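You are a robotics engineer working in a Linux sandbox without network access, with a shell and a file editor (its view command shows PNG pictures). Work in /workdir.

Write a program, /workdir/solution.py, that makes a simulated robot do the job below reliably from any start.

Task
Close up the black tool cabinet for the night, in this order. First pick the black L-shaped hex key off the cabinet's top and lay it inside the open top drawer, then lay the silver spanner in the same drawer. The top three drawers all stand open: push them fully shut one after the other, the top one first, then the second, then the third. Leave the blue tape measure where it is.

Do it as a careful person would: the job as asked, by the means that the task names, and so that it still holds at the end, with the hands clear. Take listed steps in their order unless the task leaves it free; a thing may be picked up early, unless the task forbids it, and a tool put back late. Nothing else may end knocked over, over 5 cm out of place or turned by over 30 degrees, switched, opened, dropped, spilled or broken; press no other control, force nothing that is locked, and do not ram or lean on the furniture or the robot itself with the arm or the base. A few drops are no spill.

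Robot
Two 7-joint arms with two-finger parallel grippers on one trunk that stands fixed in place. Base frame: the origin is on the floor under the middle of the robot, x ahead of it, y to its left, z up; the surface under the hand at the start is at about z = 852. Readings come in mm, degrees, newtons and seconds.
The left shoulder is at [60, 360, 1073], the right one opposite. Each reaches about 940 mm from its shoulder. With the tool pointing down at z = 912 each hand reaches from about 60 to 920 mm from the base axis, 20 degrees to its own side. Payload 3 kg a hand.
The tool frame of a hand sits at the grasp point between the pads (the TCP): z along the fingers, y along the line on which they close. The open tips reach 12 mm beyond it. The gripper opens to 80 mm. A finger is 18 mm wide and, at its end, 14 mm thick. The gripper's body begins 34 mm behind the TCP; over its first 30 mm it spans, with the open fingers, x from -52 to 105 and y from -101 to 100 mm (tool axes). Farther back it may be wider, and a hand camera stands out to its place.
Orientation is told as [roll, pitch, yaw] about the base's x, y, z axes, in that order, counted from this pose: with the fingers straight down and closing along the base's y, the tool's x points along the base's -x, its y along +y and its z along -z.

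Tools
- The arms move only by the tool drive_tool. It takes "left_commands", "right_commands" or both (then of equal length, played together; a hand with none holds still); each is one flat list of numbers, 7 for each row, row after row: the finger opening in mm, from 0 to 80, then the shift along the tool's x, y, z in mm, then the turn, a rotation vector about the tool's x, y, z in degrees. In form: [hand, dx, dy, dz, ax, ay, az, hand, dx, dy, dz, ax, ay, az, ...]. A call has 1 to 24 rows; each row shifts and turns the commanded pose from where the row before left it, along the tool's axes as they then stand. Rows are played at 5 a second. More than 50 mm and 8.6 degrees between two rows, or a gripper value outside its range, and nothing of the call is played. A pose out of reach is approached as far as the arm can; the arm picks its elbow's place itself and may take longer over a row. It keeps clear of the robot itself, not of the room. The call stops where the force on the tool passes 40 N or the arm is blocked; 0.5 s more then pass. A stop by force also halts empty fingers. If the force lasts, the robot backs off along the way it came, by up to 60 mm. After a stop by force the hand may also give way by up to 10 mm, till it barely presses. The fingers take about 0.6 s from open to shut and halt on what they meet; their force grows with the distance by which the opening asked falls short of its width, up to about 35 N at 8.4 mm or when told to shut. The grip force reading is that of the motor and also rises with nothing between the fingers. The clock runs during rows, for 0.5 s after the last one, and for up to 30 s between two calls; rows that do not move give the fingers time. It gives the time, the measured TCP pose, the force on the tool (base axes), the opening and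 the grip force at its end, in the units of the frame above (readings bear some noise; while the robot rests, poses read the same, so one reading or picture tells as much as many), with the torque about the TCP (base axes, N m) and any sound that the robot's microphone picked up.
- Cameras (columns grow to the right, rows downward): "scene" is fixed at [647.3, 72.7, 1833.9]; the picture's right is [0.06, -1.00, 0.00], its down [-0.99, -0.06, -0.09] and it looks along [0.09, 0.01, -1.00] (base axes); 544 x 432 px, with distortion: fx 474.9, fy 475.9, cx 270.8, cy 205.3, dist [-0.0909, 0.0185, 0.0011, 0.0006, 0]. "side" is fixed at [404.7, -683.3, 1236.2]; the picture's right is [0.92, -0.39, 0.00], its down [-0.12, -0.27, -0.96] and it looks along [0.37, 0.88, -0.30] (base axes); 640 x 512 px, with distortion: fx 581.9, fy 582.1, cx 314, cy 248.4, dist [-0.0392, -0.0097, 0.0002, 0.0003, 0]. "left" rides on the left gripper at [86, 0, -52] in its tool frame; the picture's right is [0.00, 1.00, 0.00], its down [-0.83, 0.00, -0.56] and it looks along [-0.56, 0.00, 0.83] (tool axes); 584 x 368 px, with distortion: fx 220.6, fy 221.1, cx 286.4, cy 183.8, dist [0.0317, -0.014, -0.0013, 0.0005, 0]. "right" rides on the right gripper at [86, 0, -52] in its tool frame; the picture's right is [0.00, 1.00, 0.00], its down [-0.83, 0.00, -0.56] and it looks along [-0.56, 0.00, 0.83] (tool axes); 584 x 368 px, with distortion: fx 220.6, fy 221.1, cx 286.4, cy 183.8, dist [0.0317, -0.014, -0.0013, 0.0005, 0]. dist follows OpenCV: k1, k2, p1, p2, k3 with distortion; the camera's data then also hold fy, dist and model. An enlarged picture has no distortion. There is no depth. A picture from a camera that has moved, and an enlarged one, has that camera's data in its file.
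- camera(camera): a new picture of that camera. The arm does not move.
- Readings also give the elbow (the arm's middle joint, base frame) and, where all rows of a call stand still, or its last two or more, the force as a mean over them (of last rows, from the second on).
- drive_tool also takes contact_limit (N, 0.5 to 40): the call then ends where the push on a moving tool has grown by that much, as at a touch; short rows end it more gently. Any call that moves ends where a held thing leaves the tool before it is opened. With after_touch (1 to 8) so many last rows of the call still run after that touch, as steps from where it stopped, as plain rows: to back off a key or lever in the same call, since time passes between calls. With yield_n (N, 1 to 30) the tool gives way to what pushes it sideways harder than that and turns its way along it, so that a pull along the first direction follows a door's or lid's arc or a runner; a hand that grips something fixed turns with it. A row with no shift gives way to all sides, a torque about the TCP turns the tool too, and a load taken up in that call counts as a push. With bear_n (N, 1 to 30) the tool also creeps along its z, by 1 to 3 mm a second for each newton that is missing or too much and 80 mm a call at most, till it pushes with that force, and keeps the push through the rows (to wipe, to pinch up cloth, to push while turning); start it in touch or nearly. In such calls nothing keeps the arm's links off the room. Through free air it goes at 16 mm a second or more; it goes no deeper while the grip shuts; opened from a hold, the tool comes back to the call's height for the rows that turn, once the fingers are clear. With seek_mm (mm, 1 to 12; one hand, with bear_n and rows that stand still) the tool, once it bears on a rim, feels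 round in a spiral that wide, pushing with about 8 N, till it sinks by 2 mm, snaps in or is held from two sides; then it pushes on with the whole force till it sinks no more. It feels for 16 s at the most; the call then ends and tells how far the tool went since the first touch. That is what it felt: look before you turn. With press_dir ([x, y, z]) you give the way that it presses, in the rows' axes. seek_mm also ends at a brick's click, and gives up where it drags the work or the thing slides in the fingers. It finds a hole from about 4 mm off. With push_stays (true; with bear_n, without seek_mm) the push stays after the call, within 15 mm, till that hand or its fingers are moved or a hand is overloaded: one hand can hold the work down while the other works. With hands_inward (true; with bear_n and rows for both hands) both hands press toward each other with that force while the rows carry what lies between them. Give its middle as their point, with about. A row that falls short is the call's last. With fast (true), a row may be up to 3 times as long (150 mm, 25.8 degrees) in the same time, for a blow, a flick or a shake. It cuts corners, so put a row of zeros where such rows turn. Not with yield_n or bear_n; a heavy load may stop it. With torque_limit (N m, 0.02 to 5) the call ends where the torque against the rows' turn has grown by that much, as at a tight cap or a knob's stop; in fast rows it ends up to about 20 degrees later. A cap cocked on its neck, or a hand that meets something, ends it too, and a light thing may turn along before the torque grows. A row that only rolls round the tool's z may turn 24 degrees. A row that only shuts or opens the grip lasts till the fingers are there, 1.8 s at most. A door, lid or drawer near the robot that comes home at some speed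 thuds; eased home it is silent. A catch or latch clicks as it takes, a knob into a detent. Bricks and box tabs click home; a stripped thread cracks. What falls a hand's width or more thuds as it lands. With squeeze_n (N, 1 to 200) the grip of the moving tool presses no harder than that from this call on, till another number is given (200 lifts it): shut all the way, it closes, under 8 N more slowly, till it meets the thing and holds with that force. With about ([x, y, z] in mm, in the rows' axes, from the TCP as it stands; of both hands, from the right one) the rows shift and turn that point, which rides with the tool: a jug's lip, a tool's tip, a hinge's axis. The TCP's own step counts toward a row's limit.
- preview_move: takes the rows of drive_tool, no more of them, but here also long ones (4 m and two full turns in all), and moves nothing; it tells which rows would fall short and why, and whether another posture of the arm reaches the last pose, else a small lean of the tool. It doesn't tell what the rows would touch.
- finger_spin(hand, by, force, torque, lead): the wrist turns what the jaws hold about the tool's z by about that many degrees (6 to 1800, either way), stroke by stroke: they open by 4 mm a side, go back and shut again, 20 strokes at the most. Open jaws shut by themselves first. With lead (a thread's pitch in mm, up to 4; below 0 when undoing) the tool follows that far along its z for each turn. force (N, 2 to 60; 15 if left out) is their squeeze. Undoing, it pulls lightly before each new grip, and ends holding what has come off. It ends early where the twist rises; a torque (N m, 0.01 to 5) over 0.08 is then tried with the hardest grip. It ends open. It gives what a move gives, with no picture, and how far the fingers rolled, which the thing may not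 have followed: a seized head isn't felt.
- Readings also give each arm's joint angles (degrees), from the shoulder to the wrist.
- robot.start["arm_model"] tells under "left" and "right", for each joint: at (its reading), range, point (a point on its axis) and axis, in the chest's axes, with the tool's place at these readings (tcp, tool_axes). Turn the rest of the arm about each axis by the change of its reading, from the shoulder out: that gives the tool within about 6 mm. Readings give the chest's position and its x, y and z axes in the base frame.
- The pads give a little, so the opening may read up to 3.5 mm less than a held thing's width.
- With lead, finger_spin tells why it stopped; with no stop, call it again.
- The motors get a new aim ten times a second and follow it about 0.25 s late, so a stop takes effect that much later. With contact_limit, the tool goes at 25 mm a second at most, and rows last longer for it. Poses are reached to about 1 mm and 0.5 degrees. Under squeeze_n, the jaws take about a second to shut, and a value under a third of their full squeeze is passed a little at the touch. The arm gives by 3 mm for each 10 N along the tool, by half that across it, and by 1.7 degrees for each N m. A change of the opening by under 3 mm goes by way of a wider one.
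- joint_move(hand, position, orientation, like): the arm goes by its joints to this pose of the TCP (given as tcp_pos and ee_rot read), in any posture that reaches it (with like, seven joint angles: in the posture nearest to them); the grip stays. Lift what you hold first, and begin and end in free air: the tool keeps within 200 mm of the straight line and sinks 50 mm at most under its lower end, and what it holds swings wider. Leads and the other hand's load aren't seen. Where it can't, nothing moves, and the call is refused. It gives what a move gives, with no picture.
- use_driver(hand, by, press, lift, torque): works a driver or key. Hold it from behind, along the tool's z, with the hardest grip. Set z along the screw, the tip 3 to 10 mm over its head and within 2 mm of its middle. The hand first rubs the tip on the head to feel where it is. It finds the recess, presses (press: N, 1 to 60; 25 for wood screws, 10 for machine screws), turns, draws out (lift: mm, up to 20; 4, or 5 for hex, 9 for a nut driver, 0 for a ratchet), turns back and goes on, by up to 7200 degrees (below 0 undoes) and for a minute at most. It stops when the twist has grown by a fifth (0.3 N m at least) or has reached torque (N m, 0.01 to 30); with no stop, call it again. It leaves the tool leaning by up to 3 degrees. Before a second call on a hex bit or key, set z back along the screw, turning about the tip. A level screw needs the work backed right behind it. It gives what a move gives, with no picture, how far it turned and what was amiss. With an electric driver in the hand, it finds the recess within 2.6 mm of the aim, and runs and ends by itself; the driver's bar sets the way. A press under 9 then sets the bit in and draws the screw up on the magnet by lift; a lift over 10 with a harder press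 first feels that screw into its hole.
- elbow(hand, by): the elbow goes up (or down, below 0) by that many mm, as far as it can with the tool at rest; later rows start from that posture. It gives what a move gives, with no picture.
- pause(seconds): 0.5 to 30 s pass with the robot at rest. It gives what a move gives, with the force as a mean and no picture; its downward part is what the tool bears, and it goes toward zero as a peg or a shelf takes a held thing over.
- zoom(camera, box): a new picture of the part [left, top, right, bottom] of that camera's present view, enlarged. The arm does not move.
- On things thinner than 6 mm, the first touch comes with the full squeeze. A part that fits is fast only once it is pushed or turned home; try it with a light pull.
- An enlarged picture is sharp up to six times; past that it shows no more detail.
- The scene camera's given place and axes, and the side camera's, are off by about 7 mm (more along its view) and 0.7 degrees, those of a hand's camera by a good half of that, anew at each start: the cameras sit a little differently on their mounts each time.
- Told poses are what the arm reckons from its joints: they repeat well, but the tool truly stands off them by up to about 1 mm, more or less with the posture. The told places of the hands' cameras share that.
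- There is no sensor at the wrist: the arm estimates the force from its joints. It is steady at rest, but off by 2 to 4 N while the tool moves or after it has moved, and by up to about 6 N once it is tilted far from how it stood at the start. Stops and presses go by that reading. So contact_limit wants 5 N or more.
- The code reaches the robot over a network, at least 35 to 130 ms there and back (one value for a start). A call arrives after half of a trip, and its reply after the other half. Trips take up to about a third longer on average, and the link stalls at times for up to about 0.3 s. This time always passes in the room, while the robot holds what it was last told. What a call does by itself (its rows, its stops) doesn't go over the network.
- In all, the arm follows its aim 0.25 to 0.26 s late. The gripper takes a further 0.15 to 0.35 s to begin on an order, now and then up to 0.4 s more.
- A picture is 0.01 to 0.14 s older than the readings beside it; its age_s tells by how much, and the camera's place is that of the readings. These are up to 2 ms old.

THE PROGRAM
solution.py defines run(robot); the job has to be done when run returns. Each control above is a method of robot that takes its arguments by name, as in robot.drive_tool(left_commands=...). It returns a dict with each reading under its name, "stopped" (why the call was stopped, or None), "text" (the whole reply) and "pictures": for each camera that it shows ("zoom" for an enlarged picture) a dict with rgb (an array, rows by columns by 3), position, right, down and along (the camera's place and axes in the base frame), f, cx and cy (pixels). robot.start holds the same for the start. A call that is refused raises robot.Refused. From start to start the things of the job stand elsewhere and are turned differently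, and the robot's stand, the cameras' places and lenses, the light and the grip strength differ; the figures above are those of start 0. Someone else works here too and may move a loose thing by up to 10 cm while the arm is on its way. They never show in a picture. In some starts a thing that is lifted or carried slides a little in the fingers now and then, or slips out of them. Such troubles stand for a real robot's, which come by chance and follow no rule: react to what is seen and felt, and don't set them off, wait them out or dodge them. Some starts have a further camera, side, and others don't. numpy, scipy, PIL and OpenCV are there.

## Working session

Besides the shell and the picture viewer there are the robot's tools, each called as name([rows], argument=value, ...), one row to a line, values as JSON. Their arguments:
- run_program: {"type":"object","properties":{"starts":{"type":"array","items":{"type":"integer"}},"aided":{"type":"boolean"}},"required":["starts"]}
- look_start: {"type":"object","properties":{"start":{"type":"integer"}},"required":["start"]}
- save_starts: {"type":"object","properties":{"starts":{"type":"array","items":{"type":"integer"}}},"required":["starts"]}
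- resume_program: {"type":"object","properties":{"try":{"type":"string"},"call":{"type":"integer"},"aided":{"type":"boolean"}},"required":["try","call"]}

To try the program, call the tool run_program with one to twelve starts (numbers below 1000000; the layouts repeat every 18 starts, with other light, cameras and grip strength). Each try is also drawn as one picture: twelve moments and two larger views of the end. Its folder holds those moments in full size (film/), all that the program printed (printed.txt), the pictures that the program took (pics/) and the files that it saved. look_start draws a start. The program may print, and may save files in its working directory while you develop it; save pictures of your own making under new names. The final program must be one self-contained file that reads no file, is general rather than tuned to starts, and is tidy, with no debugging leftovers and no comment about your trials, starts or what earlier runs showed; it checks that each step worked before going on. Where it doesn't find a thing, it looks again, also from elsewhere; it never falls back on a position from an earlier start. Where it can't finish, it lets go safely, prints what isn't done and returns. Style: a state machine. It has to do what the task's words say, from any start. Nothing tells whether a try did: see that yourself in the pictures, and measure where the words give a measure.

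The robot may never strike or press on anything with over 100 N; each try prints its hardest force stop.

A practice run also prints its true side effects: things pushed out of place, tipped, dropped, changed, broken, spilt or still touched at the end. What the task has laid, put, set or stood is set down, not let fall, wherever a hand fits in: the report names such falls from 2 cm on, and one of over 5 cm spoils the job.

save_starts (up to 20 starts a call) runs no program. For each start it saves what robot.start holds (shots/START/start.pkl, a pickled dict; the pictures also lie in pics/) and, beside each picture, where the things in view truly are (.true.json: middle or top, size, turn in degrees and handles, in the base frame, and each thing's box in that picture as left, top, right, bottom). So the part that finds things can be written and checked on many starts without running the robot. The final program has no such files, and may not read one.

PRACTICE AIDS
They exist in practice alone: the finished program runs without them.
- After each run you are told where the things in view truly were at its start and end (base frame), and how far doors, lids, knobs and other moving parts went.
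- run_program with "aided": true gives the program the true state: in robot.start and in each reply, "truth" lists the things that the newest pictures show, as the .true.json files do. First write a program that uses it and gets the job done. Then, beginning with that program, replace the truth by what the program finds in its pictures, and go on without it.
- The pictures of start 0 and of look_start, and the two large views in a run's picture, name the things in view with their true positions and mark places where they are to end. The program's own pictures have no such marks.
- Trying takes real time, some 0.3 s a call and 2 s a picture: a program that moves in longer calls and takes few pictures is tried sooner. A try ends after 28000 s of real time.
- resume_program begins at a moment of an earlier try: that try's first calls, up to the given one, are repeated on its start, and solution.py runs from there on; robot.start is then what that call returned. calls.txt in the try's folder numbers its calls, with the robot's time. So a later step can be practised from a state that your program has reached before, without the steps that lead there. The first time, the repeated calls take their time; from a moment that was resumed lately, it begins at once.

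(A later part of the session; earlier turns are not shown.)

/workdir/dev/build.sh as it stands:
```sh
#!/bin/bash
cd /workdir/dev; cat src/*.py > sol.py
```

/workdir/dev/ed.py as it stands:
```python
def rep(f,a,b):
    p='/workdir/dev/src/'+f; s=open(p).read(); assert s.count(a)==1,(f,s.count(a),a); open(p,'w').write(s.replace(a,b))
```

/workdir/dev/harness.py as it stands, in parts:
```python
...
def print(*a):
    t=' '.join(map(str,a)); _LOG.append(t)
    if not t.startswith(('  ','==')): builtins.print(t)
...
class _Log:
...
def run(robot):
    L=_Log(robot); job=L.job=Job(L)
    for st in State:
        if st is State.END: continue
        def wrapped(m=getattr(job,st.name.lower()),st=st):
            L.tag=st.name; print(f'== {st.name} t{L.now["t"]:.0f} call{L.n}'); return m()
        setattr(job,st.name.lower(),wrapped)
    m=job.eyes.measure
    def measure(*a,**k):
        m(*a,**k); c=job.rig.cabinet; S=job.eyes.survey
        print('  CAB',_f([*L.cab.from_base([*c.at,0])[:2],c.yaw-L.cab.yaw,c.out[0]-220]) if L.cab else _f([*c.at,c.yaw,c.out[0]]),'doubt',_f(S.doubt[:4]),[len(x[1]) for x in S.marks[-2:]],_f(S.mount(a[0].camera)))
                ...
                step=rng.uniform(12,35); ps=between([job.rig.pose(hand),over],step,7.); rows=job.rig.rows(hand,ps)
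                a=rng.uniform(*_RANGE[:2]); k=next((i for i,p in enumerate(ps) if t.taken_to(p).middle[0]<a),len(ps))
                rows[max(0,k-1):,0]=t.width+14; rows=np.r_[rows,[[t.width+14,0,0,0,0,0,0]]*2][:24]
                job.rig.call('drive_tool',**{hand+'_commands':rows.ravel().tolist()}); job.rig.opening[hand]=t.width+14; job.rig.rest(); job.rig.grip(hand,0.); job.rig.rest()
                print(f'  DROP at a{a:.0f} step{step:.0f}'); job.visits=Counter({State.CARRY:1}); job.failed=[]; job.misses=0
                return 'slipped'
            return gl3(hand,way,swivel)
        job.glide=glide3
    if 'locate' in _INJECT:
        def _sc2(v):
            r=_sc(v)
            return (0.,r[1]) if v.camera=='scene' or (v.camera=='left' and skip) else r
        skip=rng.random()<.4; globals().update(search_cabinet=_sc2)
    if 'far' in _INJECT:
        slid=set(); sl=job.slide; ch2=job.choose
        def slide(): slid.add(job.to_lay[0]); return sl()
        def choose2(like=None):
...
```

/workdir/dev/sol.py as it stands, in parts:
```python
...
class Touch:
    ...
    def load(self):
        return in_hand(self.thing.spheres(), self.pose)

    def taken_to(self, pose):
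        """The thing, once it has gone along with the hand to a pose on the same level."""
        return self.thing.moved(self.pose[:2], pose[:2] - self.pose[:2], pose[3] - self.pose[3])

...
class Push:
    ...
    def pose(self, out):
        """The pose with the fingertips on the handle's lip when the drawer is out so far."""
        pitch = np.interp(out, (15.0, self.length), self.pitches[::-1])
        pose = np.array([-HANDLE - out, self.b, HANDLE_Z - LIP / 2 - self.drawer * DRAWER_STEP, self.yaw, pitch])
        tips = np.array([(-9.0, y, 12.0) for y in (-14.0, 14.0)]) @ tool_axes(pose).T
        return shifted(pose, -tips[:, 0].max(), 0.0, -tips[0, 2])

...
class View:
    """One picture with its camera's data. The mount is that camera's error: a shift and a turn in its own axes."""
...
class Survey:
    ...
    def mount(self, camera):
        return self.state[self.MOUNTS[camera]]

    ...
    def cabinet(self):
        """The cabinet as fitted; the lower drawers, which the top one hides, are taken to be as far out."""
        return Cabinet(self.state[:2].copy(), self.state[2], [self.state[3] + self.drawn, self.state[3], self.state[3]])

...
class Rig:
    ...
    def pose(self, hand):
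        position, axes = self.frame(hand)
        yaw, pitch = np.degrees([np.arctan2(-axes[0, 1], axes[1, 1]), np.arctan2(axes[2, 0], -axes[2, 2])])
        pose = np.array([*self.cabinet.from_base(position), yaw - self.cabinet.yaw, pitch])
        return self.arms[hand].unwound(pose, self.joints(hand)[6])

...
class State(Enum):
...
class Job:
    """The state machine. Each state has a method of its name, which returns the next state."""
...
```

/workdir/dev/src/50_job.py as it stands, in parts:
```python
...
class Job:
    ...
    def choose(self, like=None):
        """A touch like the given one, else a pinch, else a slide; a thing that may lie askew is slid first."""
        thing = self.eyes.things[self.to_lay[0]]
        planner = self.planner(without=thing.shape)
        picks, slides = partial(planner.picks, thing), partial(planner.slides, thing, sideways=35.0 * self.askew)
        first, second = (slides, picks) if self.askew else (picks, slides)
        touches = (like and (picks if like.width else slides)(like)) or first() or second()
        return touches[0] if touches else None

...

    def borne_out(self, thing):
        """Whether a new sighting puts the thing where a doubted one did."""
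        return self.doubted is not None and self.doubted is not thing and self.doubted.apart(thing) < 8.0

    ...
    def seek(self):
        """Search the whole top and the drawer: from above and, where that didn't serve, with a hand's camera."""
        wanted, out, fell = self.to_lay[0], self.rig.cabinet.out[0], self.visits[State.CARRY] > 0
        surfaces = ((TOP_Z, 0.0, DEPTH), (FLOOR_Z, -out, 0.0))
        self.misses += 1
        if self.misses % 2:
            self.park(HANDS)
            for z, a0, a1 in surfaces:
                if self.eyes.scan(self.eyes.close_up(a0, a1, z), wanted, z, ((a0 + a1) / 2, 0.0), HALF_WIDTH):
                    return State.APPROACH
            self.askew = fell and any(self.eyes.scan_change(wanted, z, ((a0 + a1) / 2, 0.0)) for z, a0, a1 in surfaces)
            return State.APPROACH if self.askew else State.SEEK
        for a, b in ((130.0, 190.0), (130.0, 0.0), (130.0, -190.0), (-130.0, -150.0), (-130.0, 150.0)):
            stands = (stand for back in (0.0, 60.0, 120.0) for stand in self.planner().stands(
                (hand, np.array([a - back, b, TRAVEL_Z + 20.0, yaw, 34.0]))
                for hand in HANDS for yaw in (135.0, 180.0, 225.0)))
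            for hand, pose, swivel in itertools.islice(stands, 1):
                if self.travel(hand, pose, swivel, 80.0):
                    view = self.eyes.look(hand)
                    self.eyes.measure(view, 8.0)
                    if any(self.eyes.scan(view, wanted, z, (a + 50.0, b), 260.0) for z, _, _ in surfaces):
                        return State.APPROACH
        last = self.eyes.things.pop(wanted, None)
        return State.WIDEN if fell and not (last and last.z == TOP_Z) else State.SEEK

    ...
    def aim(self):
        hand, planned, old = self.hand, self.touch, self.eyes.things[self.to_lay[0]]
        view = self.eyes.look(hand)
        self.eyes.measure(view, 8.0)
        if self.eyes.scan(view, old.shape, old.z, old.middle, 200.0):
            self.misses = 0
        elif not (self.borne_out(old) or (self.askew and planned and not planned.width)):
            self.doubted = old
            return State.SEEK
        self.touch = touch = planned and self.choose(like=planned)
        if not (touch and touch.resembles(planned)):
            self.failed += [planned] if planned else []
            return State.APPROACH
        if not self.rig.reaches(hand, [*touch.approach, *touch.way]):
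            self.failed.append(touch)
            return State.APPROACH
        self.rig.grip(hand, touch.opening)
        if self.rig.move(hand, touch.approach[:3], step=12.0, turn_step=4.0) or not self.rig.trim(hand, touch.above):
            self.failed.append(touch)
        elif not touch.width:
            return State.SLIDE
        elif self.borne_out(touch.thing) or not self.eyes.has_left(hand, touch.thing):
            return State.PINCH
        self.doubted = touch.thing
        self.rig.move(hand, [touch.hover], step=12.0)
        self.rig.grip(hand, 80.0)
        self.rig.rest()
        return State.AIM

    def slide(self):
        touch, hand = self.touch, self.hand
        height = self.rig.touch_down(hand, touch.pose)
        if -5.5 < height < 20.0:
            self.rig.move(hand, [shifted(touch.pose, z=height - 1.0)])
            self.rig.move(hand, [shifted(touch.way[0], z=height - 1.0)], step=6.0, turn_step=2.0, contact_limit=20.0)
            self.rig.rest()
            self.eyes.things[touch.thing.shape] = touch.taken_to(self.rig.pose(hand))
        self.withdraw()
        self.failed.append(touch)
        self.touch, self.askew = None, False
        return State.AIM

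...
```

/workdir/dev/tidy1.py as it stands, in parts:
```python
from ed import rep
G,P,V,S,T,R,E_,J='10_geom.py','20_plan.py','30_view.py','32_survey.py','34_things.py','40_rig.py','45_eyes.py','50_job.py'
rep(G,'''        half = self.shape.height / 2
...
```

run_program(starts=[64,66,5,7], aided=true)

```text
start 64: the program ran to its end; ended at 385 s after 258 calls; force stops 0; side effects: none; picture: runs/021_start64/film.png
truly, at the start (base frame, mm): large hex key middle [855.0, 196.0, 965.0], turned -167.0 degrees; top tool cabinet drawer inside top [731.0, -50.0, 852.0], turned -90.0 degrees; spanner middle [900.0, -57.0, 964.0], turned -57.0 degrees; top tool cabinet drawer middle [641.0, -50.0, 872.0], slid to 220.0 (shut 0.0, open 375.0); second tool cabinet drawer middle [761.0, -50.0, 779.0], slid to 100.0 (shut 0.0, open 375.0); third tool cabinet drawer middle [761.0, -50.0, 685.0], slid to 100.0 (shut 0.0, open 375.0); tape measure middle [980.0, 147.0, 993.0], turned 180.0 degrees
truly, at the end (base frame, mm): large hex key middle [601.0, -117.0, 857.0], turned 24.0 degrees; top tool cabinet drawer inside top [731.0, -50.0, 852.0], turned -90.0 degrees; spanner middle [639.0, -9.0, 856.0], turned -35.0 degrees; top tool cabinet drawer middle [641.0, -50.0, 872.0], slid to 220.0 (shut 0.0, open 375.0); second tool cabinet drawer middle [761.0, -50.0, 779.0], slid to 100.0 (shut 0.0, open 375.0); third tool cabinet drawer middle [761.0, -50.0, 685.0], slid to 100.0 (shut 0.0, open 375.0)
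truly, parts that move: top tool cabinet drawer slides from 0 (shut) to 375 (open) mm: 220 at the start, 220 to 220 on the way, 220 at the end; second tool cabinet drawer slides from 0 (shut) to 375 (open) mm: 100 at the start, 100 to 100 on the way, 100 at the end; third tool cabinet drawer slides from 0 (shut) to 375 (open) mm: 100 at the start, 100 to 100 on the way, 100 at the end; fourth tool cabinet drawer slides from 0 (shut) to 375 (open) mm: 0 at the start, 0 to 0 on the way, 0 at the end
Not done: the top drawer isn't shut; the second drawer isn't shut; the third drawer isn't shut.
LOCA SURV SURV SEEK APPR AIM PINC CARR RECO APPR AIM PINC CARR RECO APPR AIM SLID AIM APPR AIM PINC CARR RECO APPR AIM AIM PINC CARR LAY CONF APPR AIM SLID AIM APPR AIM SLID AIM APPR AIM PINC CARR LAY CONF STOP

start 66: the program ran to its end; ended at 500 s after 329 calls; force stops 0; side effects: none; picture: runs/021_start66/film.png
truly, at the start (base frame, mm): large hex key middle [801.0, 18.0, 965.0], turned 43.0 degrees; top tool cabinet drawer inside top [681.0, -100.0, 852.0], turned -90.0 degrees; spanner middle [824.0, -287.0, 964.0], turned 78.0 degrees; top tool cabinet drawer middle [591.0, -100.0, 872.0], slid to 220.0 (shut 0.0, open 375.0); second tool cabinet drawer middle [711.0, -100.0, 779.0], slid to 100.0 (shut 0.0, open 375.0); tape measure middle [930.0, -197.0, 993.0], turned 180.0 degrees
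truly, at the end (base frame, mm): large hex key middle [575.0, -91.0, 857.0], turned 66.0 degrees; top tool cabinet drawer inside top [605.0, -100.0, 852.0], turned -90.0 degrees; spanner middle [552.0, -219.0, 856.0], turned 13.0 degrees; top tool cabinet drawer middle [516.0, -100.0, 872.0], slid to 295.6 (shut 0.0, open 375.0); second tool cabinet drawer middle [711.0, -100.0, 779.0], slid to 100.0 (shut 0.0, open 375.0); third tool cabinet drawer middle [711.0, -100.0, 685.0], slid to 100.0 (shut 0.0, open 375.0)
truly, parts that move: top tool cabinet drawer slides from 0 (shut) to 375 (open) mm: 220 at the start, 220 to 295.6 on the way, 295.6 at the end; second tool cabinet drawer slides from 0 (shut) to 375 (open) mm: 100 at the start, 100 to 100 on the way, 100 at the end; third tool cabinet drawer slides from 0 (shut) to 375 (open) mm: 100 at the start, 100 to 100 on the way, 100 at the end
Not done: the top drawer isn't shut; the second drawer isn't shut; the third drawer isn't shut.
LOCA SURV SEEK APPR AIM PINC CARR RECO SEEK APPR AIM PINC CARR RECO APPR AIM PINC CARR RECO APPR WIDE SEEK APPR AIM PINC CARR LAY CONF APPR AIM PINC CARR RECO APPR AIM PINC CARR RECO APPR AIM PINC CARR RECO APPR AIM PINC CARR RECO APPR AIM PINC CARR LAY CONF STOP

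start 5: the program ran to its end; ended at 675 s after 446 calls; force stops 0; side effects: spanner was dropped, not set down; spanner was let fall 10 cm into its place; picture: runs/021_start5/film.png
truly, at the start (base frame, mm): large hex key middle [687.0, -612.0, 965.0], turned 178.0 degrees; top tool cabinet drawer inside top [482.0, -482.0, 852.0], turned -135.0 degrees; spanner middle [400.0, -608.0, 964.0], turned -129.0 degrees; top tool cabinet drawer middle [418.0, -418.0, 872.0], slid to 220.0 (shut 0.0, open 375.0); second tool cabinet drawer middle [503.0, -503.0, 779.0], slid to 100.0 (shut 0.0, open 375.0); third tool cabinet drawer middle [503.0, -503.0, 685.0], slid to 100.0 (shut 0.0, open 375.0); tape measure middle [596.0, -720.0, 993.0], turned 135.0 degrees
truly, at the end (base frame, mm): large hex key middle [532.0, -287.0, 857.0], turned 56.0 degrees; top tool cabinet drawer inside top [463.0, -463.0, 852.0], turned -135.0 degrees; spanner middle [591.0, -313.0, 856.0], turned -142.0 degrees; top tool cabinet drawer middle [400.0, -400.0, 872.0], slid to 246.1 (shut 0.0, open 375.0); tape measure middle [596.0, -720.0, 993.0], turned 135.0 degrees
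truly, parts that move: top tool cabinet drawer slides from 0 (shut) to 375 (open) mm: 220 at the start, 220 to 246.1 on the way, 246.1 at the end; second tool cabinet drawer slides from 0 (shut) to 375 (open) mm: 100 at the start, 100 to 100 on the way, 100 at the end; third tool cabinet drawer slides from 0 (shut) to 375 (open) mm: 100 at the start, 100 to 100 on the way, 100 at the end
Not done: the top drawer isn't shut; the second drawer isn't shut; the third drawer isn't shut. The spanner left the hand and lies in the drawer as it fell.
LOCA SURV SEEK APPR AIM PINC CARR RECO APPR AIM PINC CARR RECO APPR AIM PINC CARR RECO APPR AIM SLID AIM APPR AIM SLID AIM APPR AIM PINC CARR RECO APPR AIM PINC CARR LAY CONF APPR AIM PINC CARR RECO SEEK APPR AIM PINC CARR RECO APPR WIDE SEEK APPR AIM SLID AIM APPR AIM SLID AIM APPR AIM PINC CARR RECO APPR AIM SLID AIM APPR AIM SLID AIM APPR AIM PINC CARR RECO APPR AIM APPR WIDE STOP

start 7: the program ran to its end; ended at 590 s after 413 calls; force stops 0; side effects: none; picture: runs/021_start7/film.png
truly, at the start (base frame, mm): large hex key middle [883.0, -315.0, 965.0], turned -140.0 degrees; top tool cabinet drawer inside top [623.0, -340.0, 852.0], turned -135.0 degrees; spanner middle [749.0, -409.0, 964.0], turned 130.0 degrees; top tool cabinet drawer middle [559.0, -277.0, 872.0], slid to 220.0 (shut 0.0, open 375.0); second tool cabinet drawer middle [644.0, -361.0, 779.0], slid to 100.0 (shut 0.0, open 375.0); third tool cabinet drawer middle [644.0, -361.0, 685.0], slid to 100.0 (shut 0.0, open 375.0)
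truly, at the end (base frame, mm): large hex key middle [517.0, -192.0, 857.0], turned -135.0 degrees; top tool cabinet drawer inside top [567.0, -285.0, 852.0], turned -135.0 degrees; spanner middle [642.0, -131.0, 856.0], turned 112.0 degrees; top tool cabinet drawer middle [504.0, -221.0, 872.0], slid to 298.4 (shut 0.0, open 375.0); second tool cabinet drawer middle [644.0, -361.0, 779.0], slid to 100.0 (shut 0.0, open 375.0); third tool cabinet drawer middle [644.0, -361.0, 685.0], slid to 100.0 (shut 0.0, open 375.0)
truly, parts that move: top tool cabinet drawer slides from 0 (shut) to 375 (open) mm: 220 at the start, 220 to 298.5 on the way, 298.4 at the end; second tool cabinet drawer slides from 0 (shut) to 375 (open) mm: 100 at the start, 100 to 100 on the way, 100 at the end; third tool cabinet drawer slides from 0 (shut) to 375 (open) mm: 100 at the start, 100 to 100 on the way, 100 at the end; fourth tool cabinet drawer slides from 0 (shut) to 375 (open) mm: 0 at the start, 0 to 0 on the way, 0 at the end
Not done: the top drawer isn't shut; the second drawer isn't shut; the third drawer isn't shut.
LOCA SURV SEEK APPR AIM PINC CARR RECO SEEK APPR AIM PINC CARR RECO SEEK APPR AIM PINC CARR RECO SEEK APPR AIM PINC CARR RECO SEEK APPR AIM PINC CARR RECO APPR AIM PINC CARR LAY CONF APPR AIM PINC CARR RECO APPR AIM PINC CARR RECO APPR WIDE SEEK APPR AIM PINC CARR RECO APPR AIM PINC CARR RECO SEEK APPR AIM PINC CARR LAY CONF STOP
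```

```bash
cd /workdir/dev; python3 rain.py 021 -a
```

```text
021_start5 L62 key ('54 111 970', '-162') OK AP AI PI CA 
021_start5 L98 key ('-84 139 857', '6') OK AP AI PI CA 
021_start5 L130 key ('-25 50 857', '60') OK AP AI SL AI AP AI SL AI AP AI PI CA 
021_start5 L208 key ('-128 245 857', '137') OK AP AI PI CA 
021_start5 L276 ner ('51 -19 970', '-159') OK SE AP AI PI CA 
021_start5 L319 ner ('-34 100 856', '-92') OK AP WI SE AP AI SL AI AP AI SL AI AP AI PI CA 
021_start5 L442 ner ('-49 93 856', '-112') OK AP AI SL AI AP AI SL AI AP AI PI CA 
021_start5 L528 ner ('-39 196 856', '-97') FAIL AP AI AP WI ST 
021_start64 L60 key ('125 244 965', '-167') OK AP AI PI CA 
021_start64 L94 key ('-34 68 857', '37') OK AP AI SL AI AP AI PI CA 
021_start64 L151 key ('-50 67 857', '40') OK AP AI AI PI CA 
021_start66 L64 key ('21 160 970', '92') OK SE AP AI PI CA 
021_start66 L117 key ('-110 193 857', '112') OK AP AI PI CA 
021_start66 L149 key ('0 78 857', '78') OK AP WI SE AP AI PI CA 
021_start66 L256 ner ('45 -180 969', '44') OK AP AI PI CA 
021_start66 L291 ner ('17 -91 971', '34') OK AP AI PI CA 
021_start66 L327 ner ('79 -165 964', '75') OK AP AI PI CA 
021_start66 L363 ner ('54 -80 969', '10') OK AP AI PI CA 
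021_start7 L59 key ('59 189 965', '-60') OK SE AP AI PI CA 
021_start7 L108 key ('55 158 965', '-49') OK SE AP AI PI CA 
021_start7 L157 key ('83 192 965', '-22') OK SE AP AI PI CA 
021_start7 L206 key ('30 162 954', '-11') OK SE AP AI PI CA 
021_start7 L251 key ('-42 121 857', '-51') OK AP AI PI CA 
021_start7 L327 ner ('79 111 969', '172') OK AP AI PI CA 
021_start7 L362 ner ('-49 78 856', '114') OK AP WI SE AP AI PI CA 
021_start7 L434 ner ('23 158 971', '129') OK AP AI PI CA 
021_start7 L469 ner ('75 177 969', '157') OK SE AP AI PI CA 
{('key', 'odd', True): 3, ('key', 'flat', True): 12, ('ner', 'odd', True): 7, ('ner', 'flat', True): 4, ('ner', 'flat', False): 1}
```

```bash
cd /workdir/runs; grep -n NEW 021_*/log.txt; sed -n '528,575p' 021_start5/log.txt | cut -c1-170; sed -n '206,250p' 021_start7/log.txt | grep -v ' J p' | cut -c1-170
```

```text
  DROP at a-16 step29
== RECOVER t630 call417
  #418 t632 r 3 p[-151.3 41.2 1005.4 17.7 19.8] F[0 -1 -0] g34.9 q[-5 -20 3 148 10 71 21]   
  #419 t635 r 10 p[-127.6 48.0 1100.0 17.7 19.9] F[0 -1 0] g34.9 q[-5 -22 2 135 9 85 22]   
  #420 t636 r 3 p[-127.2 48.4 1099.7 17.7 19.9] F[-0 -1 -0] g80.0 q[-5 -22 2 135 9 85 22]   
  #422 pic44 camera right key[-99 172 857]y101 ner[-39 196 856]y-97
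  FIND spanner s1.4 [-45 181] 260 z852 err[15.0 -3.7] -3.7
  FIND hex key s3.7 [-75 126] 101 z852 err[0.1 2.4] -0.9
== APPROACH t638 call422
  PLAN SLIDE left [-43 169 875 5 -20] sw0.0 open0.0 cost80 -> [-111 -44 875 -39 -20] n1 4.0s
  #423 t643 r J p[-98.9 -58.6 1134.2 8.6 13.5] F[-1 -1 0] g80.0 q[-18 -35 -1 140 4 87 18] dq[0 0 -0 -0 0 0 -0]  
  #424 t645 r J p[-71.9 -165.9 1168.5 -0.7 6.8] F[1 -1 0] g80.0 q[-36 -41 -1 140 1 87 9] dq[1 0 -1 -0 -0 0 0]  
  #425 t646 r J p[-44.0 -271.9 1202.6 -9.6 0.0] F[1 -1 0] g80.0 q[-54 -40 -1 136 -0 84 1] dq[2 0 -1 0 -0 -0 1]  
  #427 t649 l J p[-713.5 563.1 1173.3 66.6 -2.6] F[1 1 1] g79.6 q[-11 -45 0 144 -1 78 10] dq[0 -0 -0 0 -0 0 0]  
  #428 t650 l J p[-621.0 507.0 1144.6 57.6 -4.9] F[0 1 -0] g79.6 q[7 -42 1 147 -1 71 20] dq[-0 0 0 -0 0 0 -0]  
  #429 t651 l J p[-528.8 450.0 1114.9 48.9 -7.5] F[-0 1 1] g79.6 q[22 -33 1 146 -4 60 28] dq[0 0 0 -0 -0 0 0]  
  #430 t653 l J p[-436.8 392.8 1086.5 40.1 -9.8] F[0 2 1] g79.6 q[33 -19 1 139 -6 52 32] dq[0 0 -0 -0 -0 1 0]  
  #431 t654 l J p[-344.7 337.2 1057.2 31.2 -12.3] F[-1 1 1] g79.6 q[36 -4 6 129 -8 45 32] dq[-6 0 5 -0 1 0 -1]  
  #432 t655 l J p[-252.9 279.7 1027.9 22.3 -15.0] F[0 1 1] g79.6 q[49 12 -1 114 -9 41 31] dq[-1 -0 1 -0 -1 0 1]  
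  #433 t656 l J p[-161.4 223.6 998.7 13.5 -17.5] F[-0 -0 0] g79.6 q[52 28 -1 94 -8 41 25] dq[-1 -0 2 0 -2 0 1]  
  #434 t658 l J p[-68.6 167.1 970.1 4.6 -20.0] F[-1 2 1] g79.6 q[55 50 -0 63 -6 47 17] dq[-0 -0 1 0 -1 -0 0]  
== AIM t659 call435
  #436 pic45 camera left key[-99 172 857]y101 ner[-39 196 856]y-97
  CAB [-1.9 0.5 -0.3 25.3] doubt [0.7 0.9 0.2 1.4] [21, 14] [1.8 -4.3 5.2 0.1 0.1 0.1]
  FIND spanner s2.7 [-41 199] 81 z852 err[-7.0 -1.9] 177.5
  FIND hex key s3.3 [-74 127] 100 z852 err[0.9 1.4] -0.9
  PLAN None
== APPROACH t659 call436
  PLAN None
== WIDEN t659 call436
== STOP
  #437 t666 l J p[-160.8 223.2 998.5 13.3 -17.7] F[0 2 1] g79.6 q[54 29 -3 94 -7 41 24] dq[1 0 -0 0 0 -0 -0]  
  #438 t667 l J p[-252.1 280.0 1028.0 22.3 -15.0] F[1 0 0] g79.6 q[53 12 -6 114 -8 41 30] dq[3 0 -3 -0 1 0 -1]  
  #439 t668 l J p[-344.6 337.3 1057.3 30.9 -12.8] F[1 0 -0] g79.6 q[49 -4 -8 129 -9 44 33] dq[8 -0 -8 0 -1 -0 0]  
  #440 t669 l J p[-437.4 394.2 1086.1 39.9 -10.1] F[1 0 0] g79.6 q[33 -19 1 140 -6 51 32] dq[1 -0 -1 0 -0 -0 0]  
  #441 t670 l J p[-529.0 450.2 1115.8 48.7 -7.7] F[1 1 0] g79.6 q[22 -33 1 146 -4 60 28] dq[0 -0 -0 0 -0 -0 -0]  
  #442 t672 l J p[-621.8 506.9 1144.2 57.7 -4.9] F[1 0 -0] g79.6 q[7 -42 0 147 -1 70 20] dq[-0 0 0 0 0 -0 -0]  
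  #443 t673 l J p[-713.5 562.7 1173.9 66.2 -2.5] F[1 1 -0] g79.6 q[-11 -45 -0 144 -0 78 10] dq[0 -0 -0 0 0 -0 -0]  
  #444 t674 l J p[-805.7 619.3 1202.5 75.1 0.0] F[1 1 0] g79.6 q[-29 -40 -1 136 -0 84 0] dq[1 -0 -1 0 -0 -0 -0]  
  #446 pic46 zoom scene key[-99 172 857]y101 ner[-39 196 856]y-97
Not done: the top drawer isn't shut; the second drawer isn't shut; the third drawer isn't shut. The spanner left the hand and lies in the drawer as it fell.
  DROP at a3 step25
== RECOVER t218 call154
  #155 t219 r 3 p[-125.8 159.8 1004.5 162.1 0.0] F[-1 -0 0] g31.0 q[13 18 8 105 -3 58 -94]   
  #156 t222 r 9 p[-125.4 159.1 1103.0 162.1 -0.0] F[-1 0 -1] g31.0 q[13 13 9 98 -2 70 -95]   
  #157 t223 r 3 p[-125.5 159.2 1103.1 162.1 -0.0] F[-1 0 -0] g79.7 q[13 13 9 97 -2 70 -95]   
  #159 pic17 camera right key[30 162 954]y-11 ner[139 40 964]y175
  FIND hex key s0.6 [-86 289] 180 z852 err[-160.0 100.9] -169.0
  FIND None
  FIND None
  FIND None
== SEEK t224 call159
  #166 pic18 zoom scene key[30 162 954]y-11 ner[139 40 964]y175
  FIND tape measure s1.5 [251 114] 180 z960 err[-0.8 0.2] 0.0
  FIND spanner s4.9 [142 41] 175 z960 err[-3.3 -1.2] 0.4
  FIND hex key s1.1 [79 153] 169 z960 err[26.8 5.6] -179.5
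== APPROACH t233 call166
  PLAN pick right [46 159 984 -11 0] sw-30.0 open35.0 cost12 -> [-70 160 864 -12 0] n3 0.4s
== AIM t243 call172
  #173 pic19 camera right key[30 162 954]y-11 ner[139 40 964]y175
  CAB [0.3 0.5 0.0 0.1] doubt [0.5 0.7 0.2 1.1] [26, 12] [4.2 1.7 -1.2 -0.1 0.3 0.1]
  FIND tape measure s1.5 [250 114] 180 z960 err[1.1 0.3] 0.0
  FIND spanner s3.6 [144 41] 175 z960 err[-4.4 -1.7] -0.3
  FIND hex key s1.5 [75 151] 167 z960 err[22.3 4.0] 178.4
  PLAN pick right [42 158 984 -13 0] sw-30.0 open35.0 cost12 -> [-70 160 864 -12 0] n3 0.5s
  #175 t247 r 3 p[46.2 158.0 1083.0 -10.8 0.2] F[-0 -0 0] g35.2 q[35 36 -39 72 22 79 53]   
  #176 t249 r 9 p[42.2 157.9 1007.5 -12.3 -0.1] F[-0 -1 1] g35.2 q[36 38 -37 81 23 69 53]   
  #178 pic20 camera right key[30 162 954]y-11 ner[140 40 964]y175
  HAS_LEFT False hex key s1.5 [75 151] 167 z972 err[22.3 4.0] 178.4
== PINCH t250 call178
  #179 t252 r 4 p[42.0 158.3 987.9 -12.8 0.2] F[-1 -0 1] g35.2 q[36 39 -37 82 24 67 53]   
  #180 t255 r 15 p[42.1 158.7 977.2 -12.8 -0.2] F[-0 0 -0] g35.2 q[36 40 -36 83 24 66 53]   
  TOUCH -6.7 F[-0.6 0.3 -0.5]
  #182 t258 r 3 p[42.1 158.7 977.3 -12.8 -0.2] F[-0 -0 -0] g8.0 q[36 40 -36 83 24 66 53]   
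== CARRY t259 call183
  #184 t260 r 5 p[41.5 157.7 1016.3 -12.3 0.1] F[-0 -0 -2] g8.0 q[36 37 -37 81 23 70 54]   
```

```bash
cd /workdir/dev; ls /workdir/shots | head -70 | tr '\n' ' '; python3 - <<'E'
s=open('harness.py').read()
s=s.replace("""    L=_Log(robot); job=L.job=Job(L)
""","""    if 'resume' in _INJECT:
        builtins.print(list(robot.start),list(robot.start.get('pictures',{})))
        import json
        p=json.load(open(_BEFORE+'.json')); p['rgb']=cv2.imread(_BEFORE+'.png')[:,:,::-1]
        st=dict(pickle.load(open('/workdir/shots/0/start.pkl','rb'))); st.pop('truth',None); st.update(robot.start); st.update(robot.pause(seconds=0.5))
        r=robot.camera(camera='scene'); st['pictures']=r['pictures']; st['truth']=r.get('truth',[])
        class R:
            start=st; Refused=robot.Refused
            def __getattr__(s,n,r=robot): return getattr(r,n)
        robot=R()
    L=_Log(robot); job=L.job=Job(L)
    if 'resume' in _INJECT:
        sv=job.survey
        def survey():
            r=sv()
            if r is State.SEEK:
                job.eyes.scene=View('scene',p,job.eyes.survey.mount('scene')); job.visits[State.CARRY]=1
                if 'spanner' in _INJECT: job.to_lay.pop(0)
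            return r
        job.survey=survey
""")
s=s.replace("""    if 'locate' in _INJECT:""","""    if 'blind' in _INJECT:
        scn=job.eyes.scan
        def scan(view,wanted,*a):
            old=job.eyes.things.get(wanted); r=scn(view,wanted,*a)
            if job.visits[State.CARRY] and not job.visits[State.SLIDE] and L.tag!='CONFIRM':
                job.eyes.things.pop(wanted,None)
                if old: job.eyes.things[wanted]=old
                return False
            return r
        job.eyes.scan=scan
    if 'locate' in _INJECT:""")
open('harness.py','w').write(s)
E
cat > mkdev.sh <<'E'
#!/bin/bash
# mkdev.sh [inject words] [seed] [range] [before picture]
cd /workdir/dev; ./build.sh; (cat sol.py; echo; echo "_INJECT='$1'; _SEED=${2:-0}; _RANGE=(${3:-5,50}); _BEFORE='/workdir/runs/$4'"; cat harness.py) > ../solution.py; python3 -c "import ast;ast.parse(open('/workdir/solution.py').read())"
E
./mkdev.sh "resume noshut" 1 "0,0" 020_start66/pics/012_scene
```

```text
0 1 10 11 12 13 14 15 16 17 18 19 2 20 21 22 23 24 25 26 27 28 29 3 30 31 32 33 34 35 36 37 38 39 4 40 41 42 43 44 45 46 47 48 49 5 50 51 52 53 54 55 56 57 6 7 8 9 
```

resume_program(try="020_start66", call=50, aided=true)

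```text
start 66: the program ran to its end; ended at 308 s after 158 calls; force stops 0; side effects: none; picture: runs/022_start66/film.png
truly, at the start (base frame, mm): large hex key middle [801.0, 18.0, 965.0], turned 43.0 degrees; top tool cabinet drawer inside top [681.0, -100.0, 852.0], turned -90.0 degrees; spanner middle [824.0, -287.0, 964.0], turned 78.0 degrees; top tool cabinet drawer middle [591.0, -100.0, 872.0], slid to 220.0 (shut 0.0, open 375.0); second tool cabinet drawer middle [711.0, -100.0, 779.0], slid to 100.0 (shut 0.0, open 375.0); tape measure middle [930.0, -197.0, 993.0], turned 180.0 degrees
truly, at the end (base frame, mm): large hex key middle [558.0, 80.0, 857.0], turned 17.0 degrees; top tool cabinet drawer inside top [681.0, -100.0, 852.0], turned -90.0 degrees; spanner middle [578.0, -150.0, 856.0], turned 25.0 degrees; top tool cabinet drawer middle [591.0, -100.0, 872.0], slid to 220.0 (shut 0.0, open 375.0); second tool cabinet drawer middle [711.0, -100.0, 779.0], slid to 100.0 (shut 0.0, open 375.0); third tool cabinet drawer middle [711.0, -100.0, 685.0], slid to 100.0 (shut 0.0, open 375.0)
truly, parts that move: top tool cabinet drawer slides from 0 (shut) to 375 (open) mm: 220 at the start, 220 to 220 on the way, 220 at the end; second tool cabinet drawer slides from 0 (shut) to 375 (open) mm: 100 at the start, 100 to 100 on the way, 100 at the end; third tool cabinet drawer slides from 0 (shut) to 375 (open) mm: 100 at the start, 100 to 100 on the way, 100 at the end
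['stopped', 'text', 't', 'left_tcp_pos', 'left_ee_rot', 'left_wrist_force', 'left_moment', 'left_finger_gap', 'left_gripper_force', 'left_joint angles', 'left_elbow', 'right_tcp_pos', 'right_ee_rot', 'right_wrist_force', 'right_moment', 'right_finger_gap', 'right_gripper_force', 'right_joint angles', 'right_elbow', 'chest position', 'chest axes', 'taken', 'truth', 'pictures', 'arm_model'] ['left']
Not done: the top drawer isn't shut; the second drawer isn't shut; the third drawer isn't shut.
LOCA SURV SEEK APPR AIM SLID AIM APPR AIM PINC CARR LAY CONF APPR AIM AIM APPR AIM PINC CARR RECO APPR AIM PINC CARR LAY CONF STOP
```

```bash
cd /workdir/dev; grep -v ' J p' ../runs/022_start66/log.txt | head -62 | cut -c1-150; ./mkdev.sh "resume noshut spanner" 1 "0,0" 020_start64/pics/012_scene
```

```text
== LOCATE t73 call0
  SEARCH 4.5
  #10 pic0 camera scene key[-12 130 975]y90 ner[129 -179 964]y80
  SEARCH 5.3
  OPENING 0 226.0
  CAB [12.9 -8.6 -0.4 -0.7] doubt [7.4 8.7 0.6 2.9] [61] [-0.0 0.2 4.0 -0.1 0.0 0.0]
== SURVEY t85 call10
  #17 pic1 camera right key[-2 135 975]y88 ner[134 -177 964]y78
  CAB [2.6 -0.8 -0.6 -1.4] doubt [1.1 1.7 0.3 1.4] [24, 24] [2.2 0.7 10.8 -0.1 -0.1 -0.3]
== SEEK t96 call17
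  #24 pic2 zoom scene key[8 127 975]y89 ner[144 -185 964]y79
  FIND tape measure s1.5 [250 -94] 180 z960 err[-0.1 0.7] -0.6
  FIND spanner s4.0 [146 -185] 79 z960 err[0.0 -1.3] 0.4
  FIND None
  #25 pic3 zoom scene key[8 127 975]y89 ner[144 -185 964]y79
  FIND hex key s-0.0 [-92 290] 182 z852 err[165.3 153.0] 93.7
  #26 pic4 camera scene key[8 127 975]y89 ner[144 -185 964]y79
  NEW True 1.60 hex key s0.1 [23 75] 85 z960 err[-1.6 -0.2] -3.6
== APPROACH t104 call26
  PLAN SLIDE left [26 108 981 -20 0] sw0.0 open0.0 cost27 -> [92 209 981 2 0] n1 2.9s
== AIM t120 call33
  #34 pic5 camera left key[8 127 975]y89 ner[144 -185 964]y79
  CAB [2.2 -0.6 -0.5 -1.4] doubt [1.0 1.2 0.2 1.4] [26, 11] [-1.2 0.2 9.3 -0.1 0.2 0.3]
  FIND tape measure s1.5 [246 -93] 186 z960 err[3.1 -1.4] 5.5
  FIND None
  FIND hex key s1.1 [19 75] 88 z960 err[-1.3 -6.5] -0.9
  PLAN SLIDE left [27 107 981 -17 0] sw0.0 open0.0 cost23 -> [85 205 981 -17 0] n1 2.2s
  #36 t126 l 3 p[26.7 108.0 1080.2 -19.8 0.2] F[-1 -1 0] g0.0 q[27 38 3 62 -2 80 9]   
  #37 t128 l 9 p[26.0 107.4 1004.2 -17.5 0.0] F[-1 0 -0] g0.0 q[28 39 0 72 0 70 10]   
== SLIDE t129 call38
  #39 t131 l 4 p[26.2 107.5 984.7 -17.5 0.0] F[-0 -0 -0] g0.0 q[28 39 0 74 0 67 10]   
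  #40 t133 l 14 p[27.3 107.3 981.4 -17.5 -0.2] F[-0 0 2] g0.0 q[29 40 -0 74 -0 67 11]  stopped in row 10 (left hand): CONTACT 
  TOUCH 0.5 F[-0.6 0.7 1.2]
  #42 t135 l 1 p[26.9 108.0 981.4 -17.5 0.0] F[1 2 2] g0.0 q[28 40 0 74 0 67 10]   
  #43 t141 l 19 p[84.2 204.5 981.3 -17.5 0.1] F[-2 -1 4] g0.0 q[21 43 -1 68 1 69 2]   
  #45 t144 l 9 p[84.4 204.9 1079.2 -17.5 0.0] F[-2 1 -1] g0.0 q[20 42 -1 55 1 83 2]   
  #46 t146 l 3 p[84.5 204.9 1079.3 -17.3 -0.0] F[-3 -1 0] g79.5 q[20 42 -1 55 1 83 2]   
== AIM t147 call47
  #48 pic6 camera left key[55 224 965]y90 ner[144 -185 964]y78
  CAB [2.0 -0.1 -0.4 -1.3] doubt [0.9 1.0 0.2 1.3] [25, 13] [-1.4 0.2 9.3 -0.1 0.2 0.2]
  FIND None
  FIND spanner s0.2 [210 230] 175 z960 err[418.7 20.7] 96.9
  FIND hex key s3.0 [74 175] 91 z960 err[1.5 0.2] 0.2
== APPROACH t147 call48
  PLAN pick left [73 209 972 -89 0] sw0.0 open35.0 cost13 -> [-125 160 864 -162 0] n3 0.5s
== AIM t154 call52
  #53 pic7 camera left key[55 224 965]y90 ner[144 -186 964]y78
  CAB [0.2 -0.1 -0.2 -2.0] doubt [0.6 0.8 0.1 1.5] [24, 13] [-1.8 0.3 9.4 -0.0 0.4 0.1]
  FIND tape measure s1.0 [208 -26] 110 z960 err[43.4 -70.6] -70.2
  FIND None
  FIND hex key s4.2 [76 180] 90 z960 err[7.0 -0.3] -0.2
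  PLAN pick left [76 214 972 -90 0] sw0.0 open35.0 cost14 -> [-125 160 864 -162 0] n3 0.5s
  #55 t157 l 3 p[76.3 209.1 1071.1 -89.4 0.0] F[-1 0 -1] g35.1 q[19 38 1 63 -1 79 -70]   
  #56 t160 l 9 p[75.5 213.7 996.0 -89.9 0.1] F[-1 1 -0] g35.1 q[19 39 1 72 -1 69 -70]   
  #58 pic8 camera left key[58 223 965]y90 ner[145 -186 964]y78
  HAS_LEFT False hex key s4.2 [76 180] 90 z960 err[7.0 -0.3] -0.2
== PINCH t161 call58
  #59 t163 l 5 p[76.7 214.5 975.9 -90.5 0.1] F[-3 -1 0] g35.1 q[18 40 1 75 -1 65 -71]   
  #60 t165 l 15 p[76.7 214.5 972.5 -90.0 -0.0] F[-1 -1 0] g35.1 q[18 40 2 74 -1 66 -70]  stopped in row 10 (left hand): CONTACT 
  TOUCH 0.6 F[-1.4 -0.5 0.1]
  #62 t168 l 3 p[76.7 214.5 972.6 -90.0 0.1] F[-2 -0 -0] g7.8 q[18 40 2 74 -1 66 -70]   
== CARRY t169 call63
```

resume_program(try="020_start64", call=128, aided=true)

```text
start 64: the program ran to its end; ended at 554 s after 246 calls; force stops 0; side effects: spanner was dropped, not set down; picture: runs/023_start64/film.png
truly, at the start (base frame, mm): large hex key middle [855.0, 196.0, 965.0], turned -167.0 degrees; top tool cabinet drawer inside top [731.0, -50.0, 852.0], turned -90.0 degrees; spanner middle [900.0, -57.0, 964.0], turned -57.0 degrees; top tool cabinet drawer middle [641.0, -50.0, 872.0], slid to 220.0 (shut 0.0, open 375.0); second tool cabinet drawer middle [761.0, -50.0, 779.0], slid to 100.0 (shut 0.0, open 375.0); third tool cabinet drawer middle [761.0, -50.0, 685.0], slid to 100.0 (shut 0.0, open 375.0); tape measure middle [980.0, 147.0, 993.0], turned 180.0 degrees
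truly, at the end (base frame, mm): large hex key middle [513.0, 95.0, 857.0], turned 162.0 degrees; top tool cabinet drawer inside top [592.0, -50.0, 852.0], turned -90.0 degrees; spanner middle [536.0, -72.0, 864.0], turned 59.0 degrees; top tool cabinet drawer middle [502.0, -50.0, 872.0], slid to 358.8 (shut 0.0, open 375.0); second tool cabinet drawer middle [761.0, -50.0, 779.0], slid to 100.0 (shut 0.0, open 375.0); third tool cabinet drawer middle [761.0, -50.0, 685.0], slid to 100.0 (shut 0.0, open 375.0)
truly, parts that move: top tool cabinet drawer slides from 0 (shut) to 375 (open) mm: 220 at the start, 220 to 358.8 on the way, 358.8 at the end; second tool cabinet drawer slides from 0 (shut) to 375 (open) mm: 100 at the start, 100 to 100 on the way, 100 at the end; third tool cabinet drawer slides from 0 (shut) to 375 (open) mm: 100 at the start, 100 to 100 on the way, 100 at the end; fourth tool cabinet drawer slides from 0 (shut) to 375 (open) mm: 0 at the start, 0 to 0 on the way, 0 at the end
['stopped', 'text', 't', 'left_tcp_pos', 'left_ee_rot', 'left_wrist_force', 'left_moment', 'left_finger_gap', 'left_gripper_force', 'left_joint angles', 'left_elbow', 'right_tcp_pos', 'right_ee_rot', 'right_wrist_force', 'right_moment', 'right_finger_gap', 'right_gripper_force', 'right_joint angles', 'right_elbow', 'chest position', 'chest axes', 'taken', 'truth', 'pictures', 'arm_model'] ['right']
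Not done: the top drawer isn't shut; the second drawer isn't shut; the third drawer isn't shut. The spanner left the hand and wasn't seen again.
LOCA SURV SURV SEEK APPR WIDE SEEK APPR AIM SLID AIM SEEK APPR AIM SEEK WIDE SEEK APPR AIM SEEK WIDE STOP
```

```bash
cd /workdir/dev; grep -v ' J p' ../runs/023_start64/log.txt | head -90 | cut -c1-150
```

```text
== LOCATE t200 call0
  SEARCH 5.9
  #9 pic0 camera scene key[-62 149 857]y162 ner[-109 -156 864]y59
  SEARCH 6.4
  OPENING 0 225.0
  CAB [-11.6 -2.1 -0.6 9.0] doubt [11.4 10.5 0.6 4.3] [46] [0.0 0.0 0.5 -0.0 0.0 -0.0]
== SURVEY t211 call9
  #16 pic1 camera right key[-67 146 857]y163 ner[-111 -159 864]y60
  CAB [2.3 -0.0 -0.6 2.0] doubt [1.7 5.5 0.4 2.4] [24, 19] [-3.7 -1.8 3.7 -0.0 -0.0 -0.1]
== SURVEY t220 call16
  #19 pic2 camera right key[-81 144 857]y163 ner[-125 -161 864]y60
  CAB [0.9 0.0 -0.3 -0.0] doubt [1.0 1.5 0.2 1.2] [24, 25] [-3.6 -1.8 3.7 -0.0 0.0 -0.1]
== SEEK t223 call19
  #26 pic3 zoom scene key[-79 145 857]y162 ner[-124 -161 864]y59
  FIND tape measure s1.6 [245 196] 180 z960 err[3.9 2.0] -0.3
  FIND None
  FIND None
  #27 pic4 zoom scene key[-79 145 857]y162 ner[-124 -161 864]y59
  FIND spanner s1.5 [-123 -159] 55 z852 err[2.1 0.1] -4.1
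  FIND hex key s2.9 [-24 147] 163 z852 err[-1.2 -0.3] 0.2
== APPROACH t231 call27
  PLAN None
== WIDEN t231 call27
  PUSH left (-35.0, -35.0) cost21 sw0.0 [-46.8 -100.0 916.7 0.0 -35.0]
  #28 t238 r 3 p[-372.3 -481.5 1202.9 -29.7 0.0] F[-1 -1 2] g0.0 q[-29 -40 -1 136 -0 84 1]   
  #37 t253 r 18 p[-176.1 150.3 921.9 -0.3 0.1] F[0 -1 0] g0.0 q[42 31 1 96 -0 52 44]   
  #38 t258 r 24 p[-268.5 149.9 922.2 0.1 -0.2] F[3 -0 0] g0.0 q[46 21 3 113 -1 45 50]   
  #40 t260 r 2 p[-257.8 149.8 921.5 0.2 -0.2] F[-2 -1 1] g0.0 q[46 22 2 111 -2 46 50]   
  #41 t262 r 7 p[-257.8 150.0 996.3 0.2 -0.2] F[-1 -1 -0] g0.0 q[46 16 3 108 -1 55 49]   
  #42 t264 r 3 p[-257.8 150.0 996.2 0.2 -0.2] F[-1 -1 -0] g79.8 q[46 16 3 108 -1 55 49]   
== SEEK t265 call43
  #51 pic5 zoom scene key[-155 144 857]y162 ner[-200 -161 864]y59
  FIND tape measure s1.6 [245 196] 180 z960 err[3.9 2.0] -0.3
  FIND None
  #52 pic6 zoom scene key[-155 144 857]y162 ner[-200 -161 864]y59
  FIND spanner s1.2 [-211 -173] 240 z852 err[-19.5 3.3] -179.3
  FIND hex key s3.0 [-100 146] 163 z852 err[-1.1 -0.7] 0.2
== APPROACH t274 call52
  PLAN SLIDE left [-211 -173 873 -180 0] sw0.0 open0.0 cost7 -> [-149 -138 873 -180 0] n1 2.7s
== AIM t291 call60
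  #61 pic7 camera left key[-155 144 857]y162 ner[-200 -161 864]y59
  CAB [0.9 0.0 -0.3 78.5] doubt [1.0 1.5 0.2 1.2] [25, 22] [3.0 -3.5 5.5 0.0 -0.1 -0.3]
  FIND spanner s1.1 [-218 -175] 244 z852 err[-24.9 8.3] -175.4
  FIND hex key s0.7 [-155 -101] 240 z852 err[-47.1 280.0] 77.3
  PLAN SLIDE left [-207 -151 873 -176 0] sw0.0 open0.0 cost14 -> [-138 -10 873 -176 0] n1 2.3s
  #63 t297 l 3 p[-210.7 -173.3 972.3 -180.0 -0.2] F[-1 -1 2] g0.0 q[50 41 3 73 -2 66 -128]   
  #64 t299 l 10 p[-206.3 -150.4 896.3 -176.0 0.2] F[0 -0 2] g0.0 q[48 42 3 82 -2 56 -125]   
== SLIDE t300 call65
  #66 t302 l 4 p[-206.6 -152.2 884.7 -176.1 0.2] F[-0 -2 -1] g0.0 q[49 44 2 82 -2 55 -125]  stopped in row 4 (left hand): CONTACT 
  TOUCH 11.7 F[-0.4 -2.1 0.1]
  #68 t304 l 1 p[-206.5 -151.1 885.1 -176.0 -0.2] F[-2 -3 2] g0.0 q[49 44 2 82 -1 55 -125]   
  #69 t308 l 14 p[-170.8 -78.7 884.6 -176.1 -0.2] F[-3 -2 3] g0.0 q[43 38 2 91 -1 51 -131]   
  #70 t311 l 13 p[-137.4 -11.4 884.6 -176.2 0.3] F[-0 -3 4] g0.0 q[37 35 2 97 -1 48 -137]   
  #72 t315 l 10 p[-136.9 -11.2 993.8 -176.1 0.2] F[-0 -2 3] g0.0 q[36 27 3 93 -2 60 -137]   
  #73 t317 l 3 p[-136.7 -10.9 993.9 -176.1 0.2] F[-1 -1 2] g79.8 q[36 27 3 93 -2 60 -137]   
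== AIM t318 call74
  #75 pic8 camera left key[-155 144 857]y162 ner[-131 -23 864]y59
  CAB [0.9 0.0 -0.3 78.5] doubt [1.0 1.5 0.2 1.2] [22, 19] [2.9 -3.6 5.5 0.0 -0.1 -0.2]
  FIND spanner s0.3 [-172 -86] 67 z852 err[-76.0 3.6] 7.6
  FIND hex key s3.0 [-102 141] 164 z852 err[-1.7 5.7] 1.6
== SEEK t318 call75
  #83 pic9 zoom scene key[-155 144 857]y162 ner[-131 -23 864]y59
  FIND tape measure s1.6 [245 196] 180 z960 err[3.9 2.0] -0.3
  FIND None
  #84 pic10 zoom scene key[-155 144 857]y162 ner[-131 -23 864]y59
  FIND spanner s1.7 [-141 -35] 240 z852 err[-19.5 2.7] -179.2
  FIND hex key s2.9 [-100 147] 163 z852 err[-1.3 -0.9] 0.3
== APPROACH t328 call84
  PLAN pick right [-141 -35 864 60 0] sw0.0 open39.0 cost4 -> [-139 -120 864 60 0] n3 0.5s
== AIM t338 call90
  #91 pic11 camera right key[-155 144 857]y162 ner[-131 -23 864]y59
  CAB [0.7 0.2 -0.3 78.0] doubt [1.0 1.5 0.2 1.2] [19, 26] [-3.6 -1.6 3.8 0.0 -0.0 -0.1]
  FIND spanner s0.9 [-137 -32] 242 z852 err[-15.6 0.6] -176.9
  FIND hex key s2.1 [-101 141] 165 z852 err[-1.8 6.4] 2.3
== SEEK t338 call91
  #106 pic12 camera left key[-154 144 857]y162 ner[-131 -23 864]y59
  CAB [0.4 0.3 -0.2 78.0] doubt [0.6 0.9 0.1 1.2] [18, 11] [3.0 -3.6 5.4 0.1 -0.1 -0.3]
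  FIND tape measure s1.4 [248 196] 176 z960 err[1.9 1.0] -4.2
  FIND None
  FIND None
  FIND None
  #123 pic13 camera right key[-154 144 857]y162 ner[-130 -23 864]y59
  CAB [-0.1 0.4 -0.1 78.9] doubt [0.5 0.9 0.1 1.0] [25, 14] [-4.0 -1.8 3.9 -0.1 0.2 -0.2]
  FIND tape measure s1.4 [250 196] 180 z960 err[1.1 0.7] -0.1
  FIND None
  FIND None
  FIND None
  #127 pic14 camera right key[-153 144 857]y162 ner[-130 -23 864]y59
  CAB [-0.0 0.7 -0.2 79.2] doubt [0.5 0.8 0.1 0.9] [26, 14] [-4.0 -2.1 4.0 -0.1 0.2 -0.1]
  FIND None
```

```bash
cd /workdir/dev; cat > e2.py <<'E'
from ed import rep
J='50_job.py'
rep(J,'''        touches = (like and (picks if like.width else slides)(like)) or first() or second()
''','''        again = like and not (self.askew and like.width) and (picks if like.width else slides)(like)
        touches = again or first() or second()
''')
rep(J,'''        elif not (self.borne_out(old) or (self.askew and planned and not planned.width)):
''','''        elif planned and self.has_fallen():
            self.askew = True
        elif not self.borne_out(old):
''')
rep(J,'''        elif self.borne_out(touch.thing) or not''','''        elif self.askew or self.borne_out(touch.thing) or not''')
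rep(J,'''        wanted, out, fell = self.to_lay[0], self.rig.cabinet.out[0], self.visits[State.CARRY] > 0
''','''        wanted, out, fell = self.to_lay[0], self.rig.cabinet.out[0], self.has_fallen()
''')
rep(J,'''    def borne_out(self, thing):''','''    def has_fallen(self):
        """Whether the next thing was lifted before, and so may lie anyhow."""
        return self.visits[State.CARRY] > 0

    def borne_out(self, thing):''')
rep(J,'''            self.eyes.things[touch.thing.shape] = touch.taken_to(self.rig.pose(hand))
''','''            self.eyes.things[touch.thing.shape], self.misses = touch.taken_to(self.rig.pose(hand)), 0
''')
rep(J,'self.touch, self.askew = None, False\n','self.touch, self.askew = None, height >= 4.0\n')
E
python3 e2.py; ./mkdev.sh "resume noshut spanner" 1 "0,0" 020_start64/pics/012_scene; python3 lint.py
```

```text
attrs never read set()
1828 lines; over 120: 0 max 120
```

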